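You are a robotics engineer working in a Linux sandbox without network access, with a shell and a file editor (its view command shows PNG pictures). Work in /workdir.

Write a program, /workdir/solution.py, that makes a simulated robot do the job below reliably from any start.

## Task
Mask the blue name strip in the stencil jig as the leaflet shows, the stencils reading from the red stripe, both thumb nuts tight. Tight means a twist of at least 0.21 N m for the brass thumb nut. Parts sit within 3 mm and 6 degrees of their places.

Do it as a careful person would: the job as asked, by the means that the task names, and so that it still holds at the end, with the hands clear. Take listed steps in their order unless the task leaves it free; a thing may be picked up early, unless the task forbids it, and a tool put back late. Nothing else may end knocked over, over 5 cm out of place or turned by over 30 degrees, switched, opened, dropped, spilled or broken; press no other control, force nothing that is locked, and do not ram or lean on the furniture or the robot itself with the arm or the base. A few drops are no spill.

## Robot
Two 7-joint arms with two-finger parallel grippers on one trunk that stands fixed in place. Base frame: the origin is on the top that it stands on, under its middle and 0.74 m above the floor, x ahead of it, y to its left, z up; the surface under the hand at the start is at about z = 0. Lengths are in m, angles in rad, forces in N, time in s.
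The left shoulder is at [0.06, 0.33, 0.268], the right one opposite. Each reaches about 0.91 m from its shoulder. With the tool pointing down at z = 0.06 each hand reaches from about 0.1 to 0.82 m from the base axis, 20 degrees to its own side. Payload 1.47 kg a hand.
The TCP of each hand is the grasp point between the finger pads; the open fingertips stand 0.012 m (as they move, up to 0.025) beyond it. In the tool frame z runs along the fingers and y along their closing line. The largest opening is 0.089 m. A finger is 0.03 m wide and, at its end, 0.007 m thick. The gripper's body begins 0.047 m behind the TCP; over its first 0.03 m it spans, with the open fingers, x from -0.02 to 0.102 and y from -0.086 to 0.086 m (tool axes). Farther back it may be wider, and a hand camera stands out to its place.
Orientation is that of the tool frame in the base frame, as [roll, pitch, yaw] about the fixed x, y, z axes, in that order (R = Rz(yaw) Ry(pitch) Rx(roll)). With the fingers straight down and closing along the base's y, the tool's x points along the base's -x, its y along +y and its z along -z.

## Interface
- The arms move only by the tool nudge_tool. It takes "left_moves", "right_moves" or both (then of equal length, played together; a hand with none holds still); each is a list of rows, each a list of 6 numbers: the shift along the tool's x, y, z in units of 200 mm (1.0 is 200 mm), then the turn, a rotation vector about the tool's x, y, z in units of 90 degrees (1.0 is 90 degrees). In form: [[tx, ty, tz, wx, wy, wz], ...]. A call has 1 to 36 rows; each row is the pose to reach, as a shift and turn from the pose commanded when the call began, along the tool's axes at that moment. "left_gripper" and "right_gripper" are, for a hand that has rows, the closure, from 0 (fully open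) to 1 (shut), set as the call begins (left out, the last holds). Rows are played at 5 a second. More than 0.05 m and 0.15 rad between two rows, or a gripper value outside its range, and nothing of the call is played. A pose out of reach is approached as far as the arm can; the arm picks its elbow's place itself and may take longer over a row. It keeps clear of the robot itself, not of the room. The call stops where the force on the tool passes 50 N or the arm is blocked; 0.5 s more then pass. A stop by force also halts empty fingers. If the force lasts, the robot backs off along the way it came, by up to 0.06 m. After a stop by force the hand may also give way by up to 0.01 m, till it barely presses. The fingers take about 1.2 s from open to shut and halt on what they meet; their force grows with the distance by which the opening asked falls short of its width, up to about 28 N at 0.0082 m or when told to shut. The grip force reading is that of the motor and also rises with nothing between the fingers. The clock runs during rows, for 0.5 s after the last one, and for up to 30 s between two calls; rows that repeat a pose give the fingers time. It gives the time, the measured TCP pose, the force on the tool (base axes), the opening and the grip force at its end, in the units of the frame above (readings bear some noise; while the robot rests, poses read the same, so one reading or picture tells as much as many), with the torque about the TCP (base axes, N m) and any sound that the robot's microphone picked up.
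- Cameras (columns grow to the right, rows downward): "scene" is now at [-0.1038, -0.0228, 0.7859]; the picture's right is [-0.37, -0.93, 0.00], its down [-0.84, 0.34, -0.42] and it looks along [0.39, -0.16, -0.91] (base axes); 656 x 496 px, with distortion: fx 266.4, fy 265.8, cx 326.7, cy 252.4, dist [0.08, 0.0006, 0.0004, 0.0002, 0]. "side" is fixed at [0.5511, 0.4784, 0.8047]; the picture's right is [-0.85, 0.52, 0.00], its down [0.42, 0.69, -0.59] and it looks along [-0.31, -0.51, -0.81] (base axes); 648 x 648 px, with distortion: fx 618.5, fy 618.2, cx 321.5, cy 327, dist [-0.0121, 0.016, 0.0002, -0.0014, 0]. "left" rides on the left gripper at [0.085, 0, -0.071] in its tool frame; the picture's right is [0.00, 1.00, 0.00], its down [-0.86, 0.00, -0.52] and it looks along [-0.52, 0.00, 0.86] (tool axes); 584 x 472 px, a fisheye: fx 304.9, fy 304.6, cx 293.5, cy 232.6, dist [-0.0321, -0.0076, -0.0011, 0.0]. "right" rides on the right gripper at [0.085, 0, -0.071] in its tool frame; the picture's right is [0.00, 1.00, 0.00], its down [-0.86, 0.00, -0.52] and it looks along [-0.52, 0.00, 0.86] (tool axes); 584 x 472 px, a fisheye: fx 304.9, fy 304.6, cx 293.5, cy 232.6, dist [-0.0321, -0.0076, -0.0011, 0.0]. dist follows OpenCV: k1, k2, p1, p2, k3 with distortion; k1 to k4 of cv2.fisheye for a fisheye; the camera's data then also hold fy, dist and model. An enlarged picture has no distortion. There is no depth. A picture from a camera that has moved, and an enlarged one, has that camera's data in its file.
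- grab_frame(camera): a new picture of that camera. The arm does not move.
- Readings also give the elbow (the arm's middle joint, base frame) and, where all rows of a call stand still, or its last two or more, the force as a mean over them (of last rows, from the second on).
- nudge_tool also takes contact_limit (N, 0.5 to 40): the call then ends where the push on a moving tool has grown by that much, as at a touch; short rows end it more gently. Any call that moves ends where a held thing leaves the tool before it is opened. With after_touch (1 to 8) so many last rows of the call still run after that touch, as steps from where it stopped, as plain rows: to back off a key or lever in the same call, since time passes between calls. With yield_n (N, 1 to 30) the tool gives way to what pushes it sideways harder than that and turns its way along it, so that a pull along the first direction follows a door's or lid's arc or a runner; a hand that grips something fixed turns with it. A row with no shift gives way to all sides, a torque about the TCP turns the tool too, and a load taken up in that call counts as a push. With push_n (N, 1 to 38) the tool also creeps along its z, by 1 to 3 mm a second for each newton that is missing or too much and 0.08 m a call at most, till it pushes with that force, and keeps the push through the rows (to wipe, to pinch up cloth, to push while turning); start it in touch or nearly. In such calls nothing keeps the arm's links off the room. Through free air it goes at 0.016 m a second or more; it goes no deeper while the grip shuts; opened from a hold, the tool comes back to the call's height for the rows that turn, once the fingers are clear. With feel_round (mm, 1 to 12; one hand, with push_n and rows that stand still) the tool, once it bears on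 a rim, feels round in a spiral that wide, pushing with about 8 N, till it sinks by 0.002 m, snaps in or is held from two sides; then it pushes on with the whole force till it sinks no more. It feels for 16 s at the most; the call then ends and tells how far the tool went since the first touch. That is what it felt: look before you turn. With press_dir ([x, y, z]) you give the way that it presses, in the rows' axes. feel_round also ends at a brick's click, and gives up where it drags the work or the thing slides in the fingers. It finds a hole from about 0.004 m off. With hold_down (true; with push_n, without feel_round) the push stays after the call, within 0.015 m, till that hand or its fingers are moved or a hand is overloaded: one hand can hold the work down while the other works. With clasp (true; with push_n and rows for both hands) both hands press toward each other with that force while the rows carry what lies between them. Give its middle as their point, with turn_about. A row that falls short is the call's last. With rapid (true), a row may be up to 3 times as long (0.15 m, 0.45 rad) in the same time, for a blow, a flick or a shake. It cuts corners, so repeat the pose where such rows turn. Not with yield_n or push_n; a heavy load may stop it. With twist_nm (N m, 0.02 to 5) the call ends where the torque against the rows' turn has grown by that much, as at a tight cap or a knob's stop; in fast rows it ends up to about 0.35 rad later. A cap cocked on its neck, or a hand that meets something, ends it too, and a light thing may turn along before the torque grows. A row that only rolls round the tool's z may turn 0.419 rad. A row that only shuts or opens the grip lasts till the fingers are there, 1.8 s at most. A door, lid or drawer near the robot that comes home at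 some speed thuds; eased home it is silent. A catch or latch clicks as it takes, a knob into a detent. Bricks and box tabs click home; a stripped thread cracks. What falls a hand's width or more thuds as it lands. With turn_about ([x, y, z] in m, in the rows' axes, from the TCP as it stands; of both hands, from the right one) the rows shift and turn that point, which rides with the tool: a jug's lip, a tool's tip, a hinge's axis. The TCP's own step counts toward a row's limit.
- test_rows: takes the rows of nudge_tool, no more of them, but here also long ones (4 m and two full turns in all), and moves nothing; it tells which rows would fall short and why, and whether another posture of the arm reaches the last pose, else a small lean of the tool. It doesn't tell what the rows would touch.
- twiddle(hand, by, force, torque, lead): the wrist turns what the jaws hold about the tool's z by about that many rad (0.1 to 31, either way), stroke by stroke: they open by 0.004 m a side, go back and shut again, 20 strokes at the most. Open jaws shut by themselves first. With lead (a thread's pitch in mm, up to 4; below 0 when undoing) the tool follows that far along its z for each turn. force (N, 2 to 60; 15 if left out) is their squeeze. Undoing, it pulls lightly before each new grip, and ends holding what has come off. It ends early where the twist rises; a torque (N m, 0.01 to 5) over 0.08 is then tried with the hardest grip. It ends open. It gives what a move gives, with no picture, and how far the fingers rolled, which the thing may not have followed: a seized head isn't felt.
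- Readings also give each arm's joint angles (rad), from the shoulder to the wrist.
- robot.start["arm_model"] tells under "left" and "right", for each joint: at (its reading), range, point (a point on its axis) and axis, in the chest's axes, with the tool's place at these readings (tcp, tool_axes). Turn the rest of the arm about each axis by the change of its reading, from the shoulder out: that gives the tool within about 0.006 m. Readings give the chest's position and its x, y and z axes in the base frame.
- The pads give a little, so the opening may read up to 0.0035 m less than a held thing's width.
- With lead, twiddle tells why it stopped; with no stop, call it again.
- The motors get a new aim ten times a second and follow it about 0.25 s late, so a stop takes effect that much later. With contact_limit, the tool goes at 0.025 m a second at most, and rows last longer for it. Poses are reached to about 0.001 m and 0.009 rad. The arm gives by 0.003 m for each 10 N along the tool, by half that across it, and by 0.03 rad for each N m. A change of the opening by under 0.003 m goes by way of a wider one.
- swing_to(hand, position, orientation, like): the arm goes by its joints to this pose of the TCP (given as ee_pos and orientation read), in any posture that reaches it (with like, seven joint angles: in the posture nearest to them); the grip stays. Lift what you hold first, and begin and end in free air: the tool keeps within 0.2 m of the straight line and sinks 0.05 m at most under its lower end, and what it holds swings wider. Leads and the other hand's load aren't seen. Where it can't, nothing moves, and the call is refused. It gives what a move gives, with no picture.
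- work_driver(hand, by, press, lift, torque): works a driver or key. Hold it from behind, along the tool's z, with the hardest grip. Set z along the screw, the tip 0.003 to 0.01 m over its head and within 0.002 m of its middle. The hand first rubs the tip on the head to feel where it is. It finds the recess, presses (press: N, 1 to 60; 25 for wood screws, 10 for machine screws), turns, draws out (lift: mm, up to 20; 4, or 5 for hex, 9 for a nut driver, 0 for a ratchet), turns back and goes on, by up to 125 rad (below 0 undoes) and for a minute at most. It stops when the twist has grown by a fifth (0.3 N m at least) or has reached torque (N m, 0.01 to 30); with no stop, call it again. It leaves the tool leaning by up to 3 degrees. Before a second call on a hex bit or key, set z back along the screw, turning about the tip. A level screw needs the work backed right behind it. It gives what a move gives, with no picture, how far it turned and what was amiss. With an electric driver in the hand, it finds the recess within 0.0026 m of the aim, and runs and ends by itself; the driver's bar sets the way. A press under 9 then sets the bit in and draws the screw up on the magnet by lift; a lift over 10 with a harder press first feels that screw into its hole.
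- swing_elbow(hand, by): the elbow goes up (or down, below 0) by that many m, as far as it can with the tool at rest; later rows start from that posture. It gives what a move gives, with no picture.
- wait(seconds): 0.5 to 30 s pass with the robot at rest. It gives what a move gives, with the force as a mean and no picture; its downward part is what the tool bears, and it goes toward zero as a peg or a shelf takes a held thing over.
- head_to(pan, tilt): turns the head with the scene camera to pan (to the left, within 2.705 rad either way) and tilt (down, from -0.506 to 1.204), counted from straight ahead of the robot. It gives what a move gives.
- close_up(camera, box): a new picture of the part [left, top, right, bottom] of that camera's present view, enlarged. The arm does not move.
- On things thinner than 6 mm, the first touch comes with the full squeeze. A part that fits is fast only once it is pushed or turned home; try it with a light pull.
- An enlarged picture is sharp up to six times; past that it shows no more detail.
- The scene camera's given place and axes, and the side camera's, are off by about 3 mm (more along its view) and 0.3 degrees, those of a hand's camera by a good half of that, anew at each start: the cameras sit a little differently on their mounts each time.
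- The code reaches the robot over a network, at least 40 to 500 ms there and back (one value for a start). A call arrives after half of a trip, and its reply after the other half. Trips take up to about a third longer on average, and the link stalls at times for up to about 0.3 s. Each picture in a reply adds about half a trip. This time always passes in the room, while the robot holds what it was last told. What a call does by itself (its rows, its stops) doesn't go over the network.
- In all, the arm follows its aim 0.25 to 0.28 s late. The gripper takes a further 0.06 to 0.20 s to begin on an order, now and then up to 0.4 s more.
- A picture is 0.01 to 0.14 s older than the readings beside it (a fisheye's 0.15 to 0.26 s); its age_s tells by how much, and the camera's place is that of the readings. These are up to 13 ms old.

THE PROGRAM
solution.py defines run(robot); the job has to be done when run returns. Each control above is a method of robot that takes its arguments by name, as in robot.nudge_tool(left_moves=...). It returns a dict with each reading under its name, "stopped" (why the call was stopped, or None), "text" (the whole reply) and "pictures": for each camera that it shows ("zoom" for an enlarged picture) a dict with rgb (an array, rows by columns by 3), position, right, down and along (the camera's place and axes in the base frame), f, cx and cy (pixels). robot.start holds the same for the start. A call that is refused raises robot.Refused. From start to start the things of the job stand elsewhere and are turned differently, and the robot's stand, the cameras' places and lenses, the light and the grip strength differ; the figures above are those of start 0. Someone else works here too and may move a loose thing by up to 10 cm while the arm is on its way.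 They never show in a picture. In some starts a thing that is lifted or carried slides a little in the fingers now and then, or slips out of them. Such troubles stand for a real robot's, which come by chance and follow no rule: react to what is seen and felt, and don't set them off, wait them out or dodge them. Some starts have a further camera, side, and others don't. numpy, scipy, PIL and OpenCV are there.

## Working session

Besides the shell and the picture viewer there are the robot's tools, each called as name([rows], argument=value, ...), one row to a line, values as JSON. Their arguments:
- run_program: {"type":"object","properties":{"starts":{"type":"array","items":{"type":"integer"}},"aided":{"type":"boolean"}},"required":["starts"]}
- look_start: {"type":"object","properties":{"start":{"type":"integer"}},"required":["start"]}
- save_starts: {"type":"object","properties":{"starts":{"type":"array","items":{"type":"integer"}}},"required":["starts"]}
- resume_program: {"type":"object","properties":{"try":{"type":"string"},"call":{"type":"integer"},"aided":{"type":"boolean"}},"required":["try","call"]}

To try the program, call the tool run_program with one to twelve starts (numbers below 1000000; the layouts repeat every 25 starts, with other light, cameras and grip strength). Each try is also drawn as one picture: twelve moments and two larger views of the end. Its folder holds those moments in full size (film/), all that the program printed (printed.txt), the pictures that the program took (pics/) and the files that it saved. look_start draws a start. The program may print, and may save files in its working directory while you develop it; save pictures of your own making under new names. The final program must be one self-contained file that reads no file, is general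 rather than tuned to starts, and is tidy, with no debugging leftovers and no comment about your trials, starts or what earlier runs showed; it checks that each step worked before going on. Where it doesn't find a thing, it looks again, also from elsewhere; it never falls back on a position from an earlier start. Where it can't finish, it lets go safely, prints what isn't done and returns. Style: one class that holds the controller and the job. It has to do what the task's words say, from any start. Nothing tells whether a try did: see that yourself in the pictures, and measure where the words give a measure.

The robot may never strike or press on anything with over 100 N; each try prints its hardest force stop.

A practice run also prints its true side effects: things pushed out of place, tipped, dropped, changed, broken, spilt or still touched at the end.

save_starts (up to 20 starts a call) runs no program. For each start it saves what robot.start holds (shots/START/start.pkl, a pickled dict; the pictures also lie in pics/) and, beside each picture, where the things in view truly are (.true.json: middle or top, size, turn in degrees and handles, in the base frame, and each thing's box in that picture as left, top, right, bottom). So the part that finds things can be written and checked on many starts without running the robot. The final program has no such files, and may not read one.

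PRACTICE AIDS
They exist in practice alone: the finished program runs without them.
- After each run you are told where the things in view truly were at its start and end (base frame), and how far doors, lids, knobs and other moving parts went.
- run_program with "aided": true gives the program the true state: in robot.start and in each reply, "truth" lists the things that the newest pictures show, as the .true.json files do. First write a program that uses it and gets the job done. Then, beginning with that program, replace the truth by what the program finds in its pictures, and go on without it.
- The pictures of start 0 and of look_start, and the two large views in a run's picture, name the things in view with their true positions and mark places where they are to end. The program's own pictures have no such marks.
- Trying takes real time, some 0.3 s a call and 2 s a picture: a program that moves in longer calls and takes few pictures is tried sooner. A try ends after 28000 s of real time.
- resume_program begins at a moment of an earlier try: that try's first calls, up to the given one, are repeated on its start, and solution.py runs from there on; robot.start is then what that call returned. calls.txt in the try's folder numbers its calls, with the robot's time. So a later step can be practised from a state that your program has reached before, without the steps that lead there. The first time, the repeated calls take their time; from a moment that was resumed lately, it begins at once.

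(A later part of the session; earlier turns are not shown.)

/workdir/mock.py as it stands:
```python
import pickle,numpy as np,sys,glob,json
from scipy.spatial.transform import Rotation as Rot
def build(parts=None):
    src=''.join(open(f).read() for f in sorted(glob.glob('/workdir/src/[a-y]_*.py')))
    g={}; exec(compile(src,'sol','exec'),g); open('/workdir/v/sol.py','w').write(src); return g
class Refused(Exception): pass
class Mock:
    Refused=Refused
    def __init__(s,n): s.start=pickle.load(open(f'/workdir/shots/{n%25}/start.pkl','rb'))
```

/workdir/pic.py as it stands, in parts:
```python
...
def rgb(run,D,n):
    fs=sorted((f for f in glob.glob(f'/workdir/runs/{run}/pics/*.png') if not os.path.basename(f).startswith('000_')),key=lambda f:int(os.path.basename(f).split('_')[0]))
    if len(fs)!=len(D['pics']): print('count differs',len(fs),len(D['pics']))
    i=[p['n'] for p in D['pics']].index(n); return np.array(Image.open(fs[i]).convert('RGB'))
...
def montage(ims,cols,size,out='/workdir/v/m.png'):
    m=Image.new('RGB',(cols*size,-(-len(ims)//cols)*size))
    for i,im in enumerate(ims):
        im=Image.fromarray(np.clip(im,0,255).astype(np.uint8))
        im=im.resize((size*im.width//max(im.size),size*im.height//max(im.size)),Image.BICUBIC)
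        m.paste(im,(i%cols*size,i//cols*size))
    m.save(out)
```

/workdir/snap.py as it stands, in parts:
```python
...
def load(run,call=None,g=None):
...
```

```bash
cd /workdir; cat src/h_job.py; cat mk.sh tail_dbg.py x4.py
```

```text
    # ------------------------------------------------------------------ handling a part

    def holding(self, hand):
        part = self.held[hand]
        return part is not None and abs(self.state[hand + "_grip_width"] - part["width"] + 0.001) < 0.004

    def measure_held(self, hand):
        """Fits the pose of the part in the fingers, where it may have slid; false if it can't be seen there."""
        part = self.held[hand]
        kind, model = part["kind"], self.models[part["name"] or part["kind"]]
        view = self.zoom(hand, self.corners(kind, self.tool(hand) @ part["in_hand"], 0.012))
        tool = view["given"] @ np.linalg.inv(self.pose(CAMERA_PLACE, CAMERA_AXES))
        fits = []
        for shift, turn in SLIDES:
            start = tool @ self.pose(shift, (0, turn, 0)) @ part["in_hand"]
            pose = self.refine(view, model, start, IN_FINGERS[kind], *RADII[kind], axes=tool[:3, :3])
            fits.append((self.agreement(view, model, pose) - 0.05 * any((*shift, turn)), pose))
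            if fits[0][0] > 0.8:
                break
        merit, pose = max(fits, key=lambda fit: fit[0])
        self.dbg("held", hand, merit, len(fits), view, model, pose, part["in_hand"], np.linalg.inv(tool) @ pose)
        if merit > 0.5:
            part["in_hand"] = np.linalg.inv(tool) @ pose
        return merit > 0.5

    def shows(self, hand, part, pose):
        """Whether a close picture bears out that a part lies in this pose."""
        model = self.models[part["name"] or part["kind"]]
        view = self.zoom(hand, self.corners(part["kind"], pose, 0.012))
        found = self.refine(view, model, pose, LEVEL, fine=FINE, axes=np.eye(3))
        error, edges = self.between(pose, found), self.agreement(view, model, found)
        self.dbg("shows", part, edges, error, found)
        return edges > 0.45 and np.linalg.norm(error[:3]) < 0.003 and (part["kind"] == "nut" or abs(error[5]) < 0.08)

    def carry_to(self, hand, pose, stride=0.025, **options):
        """Moves the held part along a straight line to a pose."""
        return self.glide(hand, pose @ np.linalg.inv(self.held[hand]["in_hand"]), stride, **options)

    def grasp(self, part, plan):
        """From over a part: goes down, sees that it is still there and grips it."""
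        hand, tool = plan["hand"], part["pose"] @ plan["tool"]
        above, near = tool @ self.pose((0, 0, -0.08)), tool @ self.pose((0, 0, -0.04))
        self.set_opening(hand, plan["opening"])
        if self.glide(hand, above) and self.glide(hand, near, 0.01, contact_limit=8):
            if part.get("on stud") or self.shows(hand, part, part["pose"]):
                self.glide(hand, tool, 0.004, contact_limit=6)
        if np.linalg.norm(self.tool(hand)[:3, 3] - tool[:3, 3]) < 0.004:
            self.set_opening(hand, 0)
            in_hand = self.centred(np.linalg.inv(self.tool(hand)) @ part["pose"], np.linalg.inv(plan["tool"]))
            self.held[hand] = {**part, "width": plan["width"], "in_hand": in_hand}
        if self.holding(hand):
            return True
        self.held[hand] = None
        self.setbacks.append((hand, tool))
        self.set_opening(hand, plan["opening"])
        self.glide(hand, above)
        return False

    def lift(self, hand):
        """Lifts the gripped part clear of its neighbours, but lets go of one that holds fast."""
        start = self.aim[hand]
        if not self.glide(hand, self.raised(start, 0.012), 0.003, contact_limit=10) and self.holding(hand):
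            self.setbacks.append((hand, start))
            self.glide(hand, start, 0.003, contact_limit=15)
            self.let_go(hand)
            return False
        self.dbg("lifted", self.state[hand + "_force"], self.state[hand + "_grip_force"])
        self.glide(hand, self.raised(start, 0.085), 0.02)
        return self.holding(hand)

    def centred(self, found, planned):
        """A part's pose in the hand once the fingers have squared it up and drawn it to their middle."""
        slip = self.between(np.eye(4), found @ np.linalg.inv(planned)) * (1, 0, 1, 0, 1, 0)
        return self.pose(slip[:3], slip[3:]) @ planned

    def forget(self, part):
        self.loose = [other for other in self.loose if other is not part]

    def bring(self, plan):
        """Carries the held part to over its goal."""
        hand = plan["hand"]
        tool = self.raised(plan["goal"], 0.06) @ np.linalg.inv(self.held[hand]["in_hand"])
        joints, reached = self.converge(hand, tool[None], plan["there"][None])
        return reached[0] and self.travel(hand, joints[0]) and self.holding(hand)

    def height(self, hand, goal):
        """How high the held part is over a goal."""
        return (self.tool(hand) @ self.held[hand]["in_hand"])[2, 3] - goal[2, 3]

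    def lower(self, hand, goal, force):
        """Lowers the held part till it touches; returns how high over the goal it then is."""
        if self.carry_to(hand, self.raised(goal, 0.024), 0.012, contact_limit=force + 4):
            self.carry_to(hand, self.raised(goal, -0.005), 0.002, contact_limit=force)
        self.dbg("lowered", hand, self.height(hand, goal))
        return self.height(hand, goal)

    def let_go(self, hand):
        """Opens the fingers and draws the hand back; returns the part, in the pose where it was left."""
        part, self.held[hand] = self.held[hand], None
        part["pose"] = self.tool(hand) @ part["in_hand"]
        self.aim[hand] = self.tool(hand)
        self.set_opening(hand, min(part["width"] + 0.012, OPENING))
        self.glide(hand, self.aim[hand] @ self.pose((0, 0, -0.03)), 0.01)
        self.glide(hand, self.aim[hand] @ self.pose((0, 0, 0.03 - RETREAT[part["kind"]])), **{hand + "_gripper": 0.0})
        return part

    def set_aside(self, plan):
        """Puts the held part down on the plan's goal, and looks how it lies there."""
        hand = plan["hand"]
        if not self.bring(plan):
            return False
        self.measure_held(hand)
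        self.lower(hand, plan["goal"], 5)
        part = self.let_go(hand)
        if not self.inspect(hand, part):
            return False
        self.loose.append(part)
        return True

    def hover(self, hand, goal):
        """Holds the part over a goal and measures it there."""
        return self.carry_to(hand, self.raised(goal, 0.035)) and self.holding(hand) and self.measure_held(hand)

    def insert(self, hand, seat):
        """Puts the held part into its seat, lifting it and trying again where it lands on something."""
        dithers = iter(np.array(DITHERS))
        shift = next(dithers)
        for tries in range(len(DITHERS) - 1):
            goal = self.pose(self.jig[:3, :2] @ shift) @ seat
            if not self.hover(hand, goal):
                return False
            height = self.lower(hand, goal, 8)
            if height < 0.0018 + 0.0003 * tries and self.holding(hand):
                return self.shows(hand, self.let_go(hand), seat)
            on_neighbour = self.held[hand]["kind"] == "stencil" and height < 0.005 and shift[0] < 0.0015
            shift = shift + (0.0007, 0) if on_neighbour else next(dithers)
        return False

    def find_stud(self, hand, seat):
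        """Sets the held nut on its stud, feeling for the thread where it lands on the stud's end."""
        for dither in DITHERS:
            goal = self.raised(seat, THREAD_LENGTH) @ self.pose((*dither, 0))
            if not self.hover(hand, goal) or abs(self.held[hand]["in_hand"][0, 2]) > 0.09:
                return False
            height = self.lower(hand, goal, 5)
            if abs(height) < 0.001 or not self.holding(hand):
                return self.holding(hand)
            if height > -0.003:
                self.state = self.robot.nudge_tool(push_n=6, feel_round=5, **{hand + "_moves": [[0.0] * 6] * 2})
                self.aim[hand] = self.tool(hand)
                self.dbg("felt", hand, self.height(hand, goal))
                if "sank" in (self.state["stopped"] or "") and -0.004 < self.height(hand, goal) < 0.005:
                    return self.holding(hand)
        return False

    def wrench(self, hand):
        """Turns a nut on with the hardest grip, till the twist is ample or the fingers slip; returns the twist."""
        self.glide(hand, self.aim[hand] @ self.pose(turn=(0, 0, -1.0)))
        self.set_opening(hand, 0)
        twists = [0]
        while len(twists) < 18 and max(twists) < AMPLE_TWIST:
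            self.nudge(hand, [self.aim[hand] @ self.pose(turn=(0, 0, 0.11))])
            twists.append(self.state[hand + "_ft_torque"][2])
        self.set_opening(hand, 0.045)
        self.dbg("wrench", twists)
        return max(twists)

    def tighten(self, hand, seat):
        """Runs the nut down its stud, draws it tight and lets go; tells whether it is tight on the frame."""
        twist = 0
        for _ in range(7):
            self.state = self.robot.twiddle(hand=hand, by=31, lead=THREAD_PITCH_MM, torque=0.15)
            self.aim[hand] = self.tool(hand)
            self.dbg("twiddle", hand, self.height(hand, seat))
            if "twist" in (self.state["stopped"] or ""):
                twist = self.wrench(hand)
            elif self.state["stopped"]:
                break
            if twist > ENOUGH_TWIST:
                break
        down = self.height(hand, seat) < 0.6 * THREAD_LENGTH
        return (self.shows(hand, self.let_go(hand), seat) or down) and twist > ENOUGH_TWIST

    # ------------------------------------------------------------------ the job

    def choose(self, step):
        """The loose part to handle next and a plan for it: straight to its seat if that is easy, else by a detour."""
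        kind, name, _ = step
        strays = sorted(filter(self.on_jig, self.loose), key=lambda part: -part["pose"][2, 3])
        parts = (strays[:1] or [part for part in self.loose if part["name"] == name]
                 or [part for part in self.loose if part["kind"] == kind and part["name"] is None])
        plans = [(part, self.plan_direct(part, self.seats(*step))) for part in parts
                 if part["name"] == name and len(strays) < 2]
        if all(plan is None or plan["cost"] > 3 for _, plan in plans):
            plans += [(part, self.plan_detour(part, self.seats(*step))) for part in parts if not part.get("on stud")]
        return min([(part, plan) for part, plan in plans if plan is not None], default=(None, None),
                   key=lambda choice: choice[1]["cost"] + 2 * (not choice[1]["direct"]) - 2 * choice[0]["merit"])

    def reach_over(self, step):
        """Brings a hand over a part for this step and has a close look at it; returns the part and the plan."""
        looked = []
        for _ in range(7):
            part, plan = self.choose(step)
            if plan is None:
                break
            hand = plan["hand"]
            self.dbg("plan", part, plan)
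            measured = (id(part), hand) in looked
            if measured and np.abs(plan["above"] - self.joints(hand)).max() < 0.3:
                return part, plan
            if not (self.make_way(hand) and self.travel(hand, plan["above"])):
                self.setbacks.append((hand, part["pose"] @ plan["tool"]))
            elif measured:
                return part, plan
            elif self.inspect(hand, part):
                self.dbg("seen", part)
                looked.append((id(part), hand))
            else:
                return part, None
        return None, None

    def deliver(self, part, plan):
        """Does with the gripped part what the plan says."""
        hand, goal = plan["hand"], plan["goal"]
        if part.get("on stud"):
            return self.tighten(hand, goal)
        if not self.lift(hand):
            return False
        if not plan["direct"]:
            return self.set_aside(plan)
        if part["kind"] == "nut":
            return self.bring(plan) and self.find_stud(hand, goal) and self.tighten(hand, goal)
        return self.bring(plan) and self.insert(hand, goal)

    def attempt(self, step):
        """One try at a step of the leaflet; returns None if all went as planned, else where to look for the part."""
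        part, plan = self.reach_over(step)
        if part is None:
            return []
        self.forget(part)
        if plan is None or not self.grasp(part, plan):
            return [part["pose"][:3, 3]]
        if not self.on_jig(part):
            self.home[part["name"]] = part["pose"]
        hand = plan["hand"]
        if self.deliver(part, plan):
            if plan["direct"]:
                self.seated.append({**part, "pose": plan["goal"], "step": step})
            return None
        if self.holding(hand):
            self.setbacks.append((hand, plan["goal"] @ plan["tool"]))
            if self.put_back(part, plan):
                return None
        return [self.tool(hand)[:3, 3] * (1, 1, 0)]

    def put_back(self, part, plan):
        """Returns the held part to where it lay, or else sets it down right where the hand is."""
        hand = plan["hand"]
        self.glide(hand, self.raised(self.aim[hand], 0.03))
        homes = [self.home.get(part["name"], part["pose"]), part["pose"]]
        back = self.best_set_down(part, [(plan, home, 10 * rank) for rank, home in enumerate(homes)])
        if back is not None and self.set_aside(back):
            return True
        self.set_down(hand)
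        return False

    def set_down(self, hand):
        """Lowers whatever the hand holds till it rests on something, and lets go."""
        if self.holding(hand):
            self.glide(hand, self.raised(self.aim[hand], -self.aim[hand][2, 3]), 0.005, contact_limit=5)
            self.let_go(hand)

    def review(self):
        """Looks at the seated stencils again, and strikes off those that are not in their seats."""
        stencils = [part for part in self.seated if part["kind"] == "stencil"]
        for distance in (0.27, 0.2):
            hand = self.look_at(np.mean([part["pose"][:3, 3] for part in stencils], 0), distance) if stencils else None
            stencils = [part for part in stencils if hand is None or not self.shows(hand, part, part["pose"])]
        self.seated = [part for part in self.seated if not any(part is other for other in stencils)]
        return [part["pose"][:3, 3] for part in stencils] or None

    def steps_left(self):
        return [step for step in STEPS if step not in [part["step"] for part in self.seated]]

    def assemble(self):
        """Works through the leaflet, and looks for the parts again after whatever goes amiss."""
        tries = Counter()
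        self.survey()
        while self.steps_left() and tries[self.steps_left()[0]] < 10:
            step = self.steps_left()[0]
            tries[step] += 1
            covering = step[0] == "frame" or step[0] == "stencil" and tries[step] > 2
            lost = self.review() if covering and not any(map(self.on_jig, self.loose)) else None
            lost = lost or self.attempt(step)
            if lost is not None:
                self.held = {hand: None for hand in HANDS}
                if not lost or tries[step] % 3 == 0:
                    self.loose = []
                self.survey(lost)

    def run(self):
        try:
            if self.find_jig() and self.calibrate():
                self.assemble()
        except self.robot.Refused as refusal:
            print(f"The robot refused a call: {refusal}")
        for hand in HANDS:
            self.set_down(hand)
        for hand in HANDS:
            self.make_way(hand)
        for kind, name, _ in self.steps_left():
            print(f"Not done: the {name} is not in its place.")
cd /workdir; cat src/[a-y]_*.py tail_dbg.py $1 > solution.py; python -c "import ast;ast.parse(open('solution.py').read())"; wc -l solution.py

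import pickle, traceback, copy
SNAP=("jig","mount","loose","seated","held","aim","setbacks","home","knocks")
NAMES={'blue name strip':('strip','strip'),'black clamp frame':('frame','frame'),'brass thumb nut':('nut','nut')}
LOG=open('log.txt','w')
def log(*a):
    with np.printoptions(precision=1,suppress=True,linewidth=200): print(*a,file=LOG,flush=True)
class Rec:
    """Development only: logs calls and keeps the pictures."""
    def __init__(s,r): s.r=r; s.start=r.start; s.Refused=r.Refused; s.truth=r.start.get('truth') or []; s.pics=[]; s.n=0; s.t=0; s.ev=[]; s.snaps={}
    def __getattr__(s,n):
        def f(**k):
            J=s.job; s.snaps[s.n]=copy.deepcopy({a:getattr(J,a) for a in SNAP if hasattr(J,a)})
            s.n+=1
            try: x=getattr(s.r,n)(**k)
            except s.Refused as e: log('  REFUSED',n,str(e)[:200]); raise
            s.t=x.get('time_s',s.t)
            if x.get('truth') is not None: s.truth=x['truth']
            if x.get('stopped') and 'as much as was asked' not in x['stopped']: log(f'  #{s.n} STOP',n,x['stopped'][:110])
            for key in x:
                if 'sound' in key or 'heard' in key: log(f'  #{s.n} SOUND',x[key])
            if n in('grab_frame','close_up'):
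                for c,p in x['pictures'].items():
                    p=dict(p); p['rgb']=None
                    s.pics.append({'camera':k['camera'],'pic':p,'n':s.n,'truth':x.get('truth'),'w':s.job.state.get(k['camera']+'_grip_width'),'tool':s.job.tool(k['camera']) if k['camera'] in HANDS else None})
            return x
        return f
def nearest(R,pose,kind):
    c=[t for t in R.truth if NAMES.get(t['name'],(t['name'].split()[-1],))[0]==kind]
    if not c: return ''
    t=min(c,key=lambda t:np.linalg.norm(np.array(t['centre'])-pose[:3,3]))
    return f"err {np.round((pose[:3,3]-t['centre'])*1000,1)} {t['name'].split()[0]} tilt {np.degrees(np.arccos(np.clip(pose[2,2],-1,1))):.0f}/{t['tilt']}"
def dbg(J,what,*a):
    R=J.robot; head=f'#{R.n} t{R.t:.0f} {what}'
    if what=='held':
        hand,merit,n,view,model,pose,old,new=a; d=new@np.linalg.inv(old)
        log(head,f'{merit:.2f} n{n}',(new[:3,3]-old[:3,3])*1000,J.between(np.eye(4),d)[3:]*1000,nearest(R,pose,model['kind']),'w',J.state[hand+'_grip_width'])
        R.ev.append((what,len(R.pics)-1,dict(J.held[hand]),pose))
    elif what=='plan': log(head,a[0]['name'],a[1]['hand'],'direct' if a[1]['direct'] else 'DETOUR',round(float(a[1]['cost']),2),a[0]['pose'][:3,3]*1000)
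    elif what=='seen': log(head,a[0]['name'],f"{a[0]['edges']:.2f} {a[0]['area']:.2f}",nearest(R,a[0]['pose'],a[0]['kind'])); R.ev.append((what,len(R.pics)-1,dict(a[0]),a[0]['pose']))
    elif what=='shows': log(head,a[0]['name'],f'{a[1]:.2f}',a[2][[0,1,2,5]]*1000); R.ev.append((what,len(R.pics)-1,dict(a[0]),a[3]))
    elif what=='felt': log(head,round(a[1]*1000,1),J.state.get(f'the {a[0]} tool went since the first touch'))
    elif what in('lowered','twiddle'): log(head,round(a[1]*1000,1),np.array(J.state[a[0]+'_force']),np.array(J.state[a[0]+'_ft_torque'])*100)
    elif what=='seat': log(head,a[0]*1000)
    else: log(head,*a)
StencilJob.dbg=dbg
def traced(name,show):
    f=getattr(StencilJob,name)
    def g(J,*a,**k):
        r=f(J,*a,**k); s=show(J,r,*a)
        if s is not None: log(f'#{J.robot.n} t{J.robot.t:.0f} {name}',s)
        return r
    setattr(StencilJob,name,g)
traced('calibrate',lambda J,r:f"{r} {np.round(J.jig[:2,3]*1000,1)} {np.arctan2(J.jig[0,0],-J.jig[1,0])*1000:.1f} {[np.round(J.between(np.eye(4),J.mount[h])*1000,1) for h in HANDS]}")
traced('survey',lambda J,r,*a:' '.join(f"{p['name']}:{p['edges']:.2f}/{p['area']:.2f}" for p in J.loose))
traced('scan',lambda J,r,h,k,e:f"{h} known {len(k)} doubtful {np.round(r,2).tolist()}")
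traced('attempt',lambda J,r,*a:f'{a[0][1]} {"ok" if r is None else np.round(r,3).tolist()}')
traced('review',lambda J,r:f'{r}')
traced('put_back',lambda J,r,*a:'')
def why(J,r,hand,target):
    if not r and not J.state['stopped']: return f"short {np.round(J.between(J.tool(hand),target)*1000)} {[l[:150] for l in J.state['text'].split(chr(10)) if not l.startswith(('left','right','chest','time'))]}"
traced('arrived',why)
traced('swing',lambda J,r,h,q:f'POSTURE {h} {np.round(q,2).tolist()} got {np.round(J.joints(h),2).tolist()}' if r and np.abs(J.joints(h)-q).max()>0.15 else None)
for n in('grasp','lift','bring','travel','inspect','insert','find_stud','tighten'): traced(n,lambda J,r,*a:None if r else 'FAILED')
def resumed(robot,folder,call):
    D=pickle.load(open(f'/workdir/runs/{folder}/data.pkl','rb')); R=Rec(robot); R.start=D['start']; J=StencilJob(R); R.job=J; R.n=call
    J.state=robot.start if 'left_ee_pos' in robot.start else robot.wait(seconds=0.5)
    J.jig,J.mount=D['jig'],D['mount']; J.__dict__.update(D.get('snaps',{}).get(call,{})); J.aim={h:J.tool(h) for h in HANDS}
    return R,J
RESUME=None
def main(J): J.run()
def run(robot):
    if RESUME: R,J=resumed(robot,*RESUME)
    else: R=Rec(robot); J=StencilJob(R); R.job=J
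    try: main(J)
    except Exception: print(traceback.format_exc()[-700:]); log(traceback.format_exc())
    finally:
        pickle.dump({'pics':R.pics,'ev':R.ev,'snaps':R.snaps,'jig':J.jig,'mount':J.mount,'start':{k:v for k,v in robot.start.items()}},open('data.pkl','wb'))
        print('seated',len(J.seated),'t',round(R.t),'calls',R.n)

# practice only: lets parts fall on the way, to exercise the recovery
_bring=StencilJob.bring
DROP={'strip':0.4,'stencil':0.3,'frame':0.5,'nut':0.5}
def bring(J,plan):
    if not hasattr(J,'rng'): J.rng=np.random.default_rng(int(abs(J.robot.start['left_ee_pos'][1])*1e5)); J.drops=Counter()
    hand=plan['hand']; kind=J.held[hand]['kind']
    if J.rng.random()>DROP[kind] or J.drops[kind]>=(2 if kind=='stencil' else 1): return _bring(J,plan)
    tool=J.raised(plan['goal'],0.06)@np.linalg.inv(J.held[hand]['in_hand'])
    q,ok=J.converge(hand,tool[None],plan['there'][None]); path=J.route(hand,q[0]) if ok[0] else None
    if path is None: return False
    for p in path[:-1]: J.swing(hand,p)
    f=J.rng.uniform(0.35,1.0); J.swing(hand,J.joints(hand)+f*(path[-1]-J.joints(hand)))
    if not J.holding(hand): return False
    J.drops[kind]+=1
    p=J.apply(np.linalg.inv(J.jig),(J.tool(hand)@J.held[hand]['in_hand'])[:3,3])
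    J.set_opening(hand,min(J.held[hand]['width']+0.012,OPENING)); J.state=J.robot.wait(seconds=1); J.set_opening(hand,0.0)
    log(f'#{J.robot.n} t{J.robot.t:.0f} DROPTEST',J.held[hand]['name'],f'{f:.2f}',p*1000)
    return False
StencilJob.bring=bring
```

```bash
cd /workdir; cat snap.py pic.py ed.py lg.sh; grep -n -E "DROPTEST|attempt|survey" runs/028_start700014/log.txt | tail -12 | cut -c1-200; ls runs/028_start700014 runs/028_start700014/film
```

```text
import pickle,numpy as np,copy
from mock import *
def load(run,call=None,g=None):
    g=g or build(); D=pickle.load(open(f'/workdir/runs/{run}/data.pkl','rb'))
    class M:
        Refused=Refused; start=D['start']
    g['StencilJob'].dbg=lambda *a:None
    J=g['StencilJob'](M); call=max(D['snaps']) if call is None else call
    J.__dict__.update(copy.deepcopy(D['snaps'][call])); J.state=dict(D['start'])
    for h in('left','right'): J.state[h+'_joint angles']=g['PARKED']; J.state[h+'_grip_width']=0.089
    return g,J,D
import json,glob,numpy as np,os
from PIL import Image
def rgb(run,D,n):
    fs=sorted((f for f in glob.glob(f'/workdir/runs/{run}/pics/*.png') if not os.path.basename(f).startswith('000_')),key=lambda f:int(os.path.basename(f).split('_')[0]))
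    if len(fs)!=len(D['pics']): print('count differs',len(fs),len(D['pics']))
    i=[p['n'] for p in D['pics']].index(n); return np.array(Image.open(fs[i]).convert('RGB'))
def getview(J,D,run,n):
    rec=[p for p in D['pics'] if p['n']==n][0]; p=dict(rec['pic']); p['rgb']=rgb(run,D,n)
    J.state[rec['camera']+'_grip_width']=rec['w']
    return J.view(rec['camera'],p),rec
def montage(ims,cols,size,out='/workdir/v/m.png'):
    m=Image.new('RGB',(cols*size,-(-len(ims)//cols)*size))
    for i,im in enumerate(ims):
        im=Image.fromarray(np.clip(im,0,255).astype(np.uint8))
        im=im.resize((size*im.width//max(im.size),size*im.height//max(im.size)),Image.BICUBIC)
        m.paste(im,(i%cols*size,i//cols*size))
    m.save(out)
import os; os.chdir('/workdir')
def sub(f,a,b,n=1):
    f=f if os.path.exists(f) else 'src/'+f
    s=open(f).read(); assert s.count(a)>=1,(f,a); open(f,'w').write(s.replace(a,b) if n==0 else s.replace(a,b,n))
for d in runs/$1_start*; do echo "== $d"; grep -E "DROPTEST|calibrate|FAILED|wrench|REFUSED|arrived|SOUND|review \[|attempt .*\[|put_back|Traceback|Error|STOP (swing|nudge_tool.*(force|left the))" $d/log.txt | sed -e 's/stopped\( in row [0-9]*\)\? (\(left\|right\) hand)//' -e 's/; the commanded.*//' -e 's/array//g' | awk '/wrench/{m=0;for(i=4;i<=NF;i++){v=$i;gsub(/[\[\],]/,"",v); if(v+0>m)m=v+0}; print $1,$2,"wrench max",m,"n",NF-3; next}{print}' | cut -c1-150;  echo -n "  detours $(grep -c 'DETOUR' $d/log.txt) low shows: "; grep shows $d/log.txt | awk '{print $5,$4}' | sort -n | head -4 | tr '\n' ';'; echo -n " low held: "; grep " held " $d/log.txt | grep -v STOP| awk '{print $4}' | sort -n | head -2 | tr '\n' ';'; echo -n " retries: "; grep " lowered " $d/log.txt | awk '$4>2.0' | wc -l; done
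152:#333 t566 attempt frame []
155:#342 t581 survey nut:0.82/0.96 frame:0.81/0.73 nut:0.76/0.94
163:#350 t589 attempt frame []
166:#360 t606 survey nut:0.81/0.97 frame:0.81/0.74 nut:0.78/0.94
174:#368 t614 attempt frame []
177:#378 t631 survey nut:0.82/0.97 frame:0.84/0.73 nut:0.78/0.94
185:#386 t639 attempt frame []
188:#397 t657 survey nut:0.82/0.97 frame:0.84/0.73 nut:0.77/0.95
196:#405 t664 attempt frame []
199:#416 t683 survey nut:0.82/0.97 frame:0.82/0.74 nut:0.78/0.94
207:#424 t691 attempt frame []
210:#433 t707 survey nut:0.81/0.97 frame:0.84/0.74 nut:0.78/0.95
runs/028_start700014:
calls.txt
data.pkl
film
film.png
log.txt
pics
printed.txt
solution.py

runs/028_start700014/film:
00_0s.png
01_36s.png
02_60s.png
03_95s.png
04_139s.png
05_174s.png
06_242s.png
07_302s.png
08_421s.png
09_577s.png
10_641s.png
11_718s.png
```

```bash
cd /workdir; cat > t20.py <<'E'
from snap import *
from pic import *
np.set_printoptions(precision=3,suppress=True,linewidth=200)
g,J,D=load('028_start700014',433)
for p in J.loose: print(p['kind'],np.linalg.inv(J.jig)@p['pose'])
ns=[p['n'] for p in D['pics'] if 424<=p['n']<=433]; print(ns)
ims=[rgb('028_start700014',D,n) for n in ns[:3]]
g,J,D=load('028_start13')
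for p in J.loose: print(p['kind'],p['pose'][:3,3], p['pose'][:3,2])
import PIL.Image as I
ims.append(np.array(I.open(sorted(glob.glob('runs/028_start13/film/*'))[-1]).convert('RGB')))
montage(ims,2,560)
E
python t20.py
```

```text
nut [[-0.18  -0.983 -0.02   0.04 ]
 [ 0.984 -0.18  -0.01   0.12 ]
 [ 0.006 -0.021  1.     0.018]
 [ 0.     0.     0.     1.   ]]
frame [[-1.    -0.002  0.001  0.04 ]
 [ 0.002 -0.96   0.281  0.065]
 [ 0.     0.281  0.96   0.025]
 [ 0.     0.     0.     1.   ]]
nut [[-0.535 -0.845 -0.021  0.195]
 [ 0.845 -0.535 -0.025 -0.151]
 [ 0.01  -0.031  0.999  0.018]
 [ 0.     0.     0.     1.   ]]
[424, 427, 428, 431, 432, 433]
nut [ 0.141 -0.271  0.014] [-0.996 -0.09  -0.015]
```

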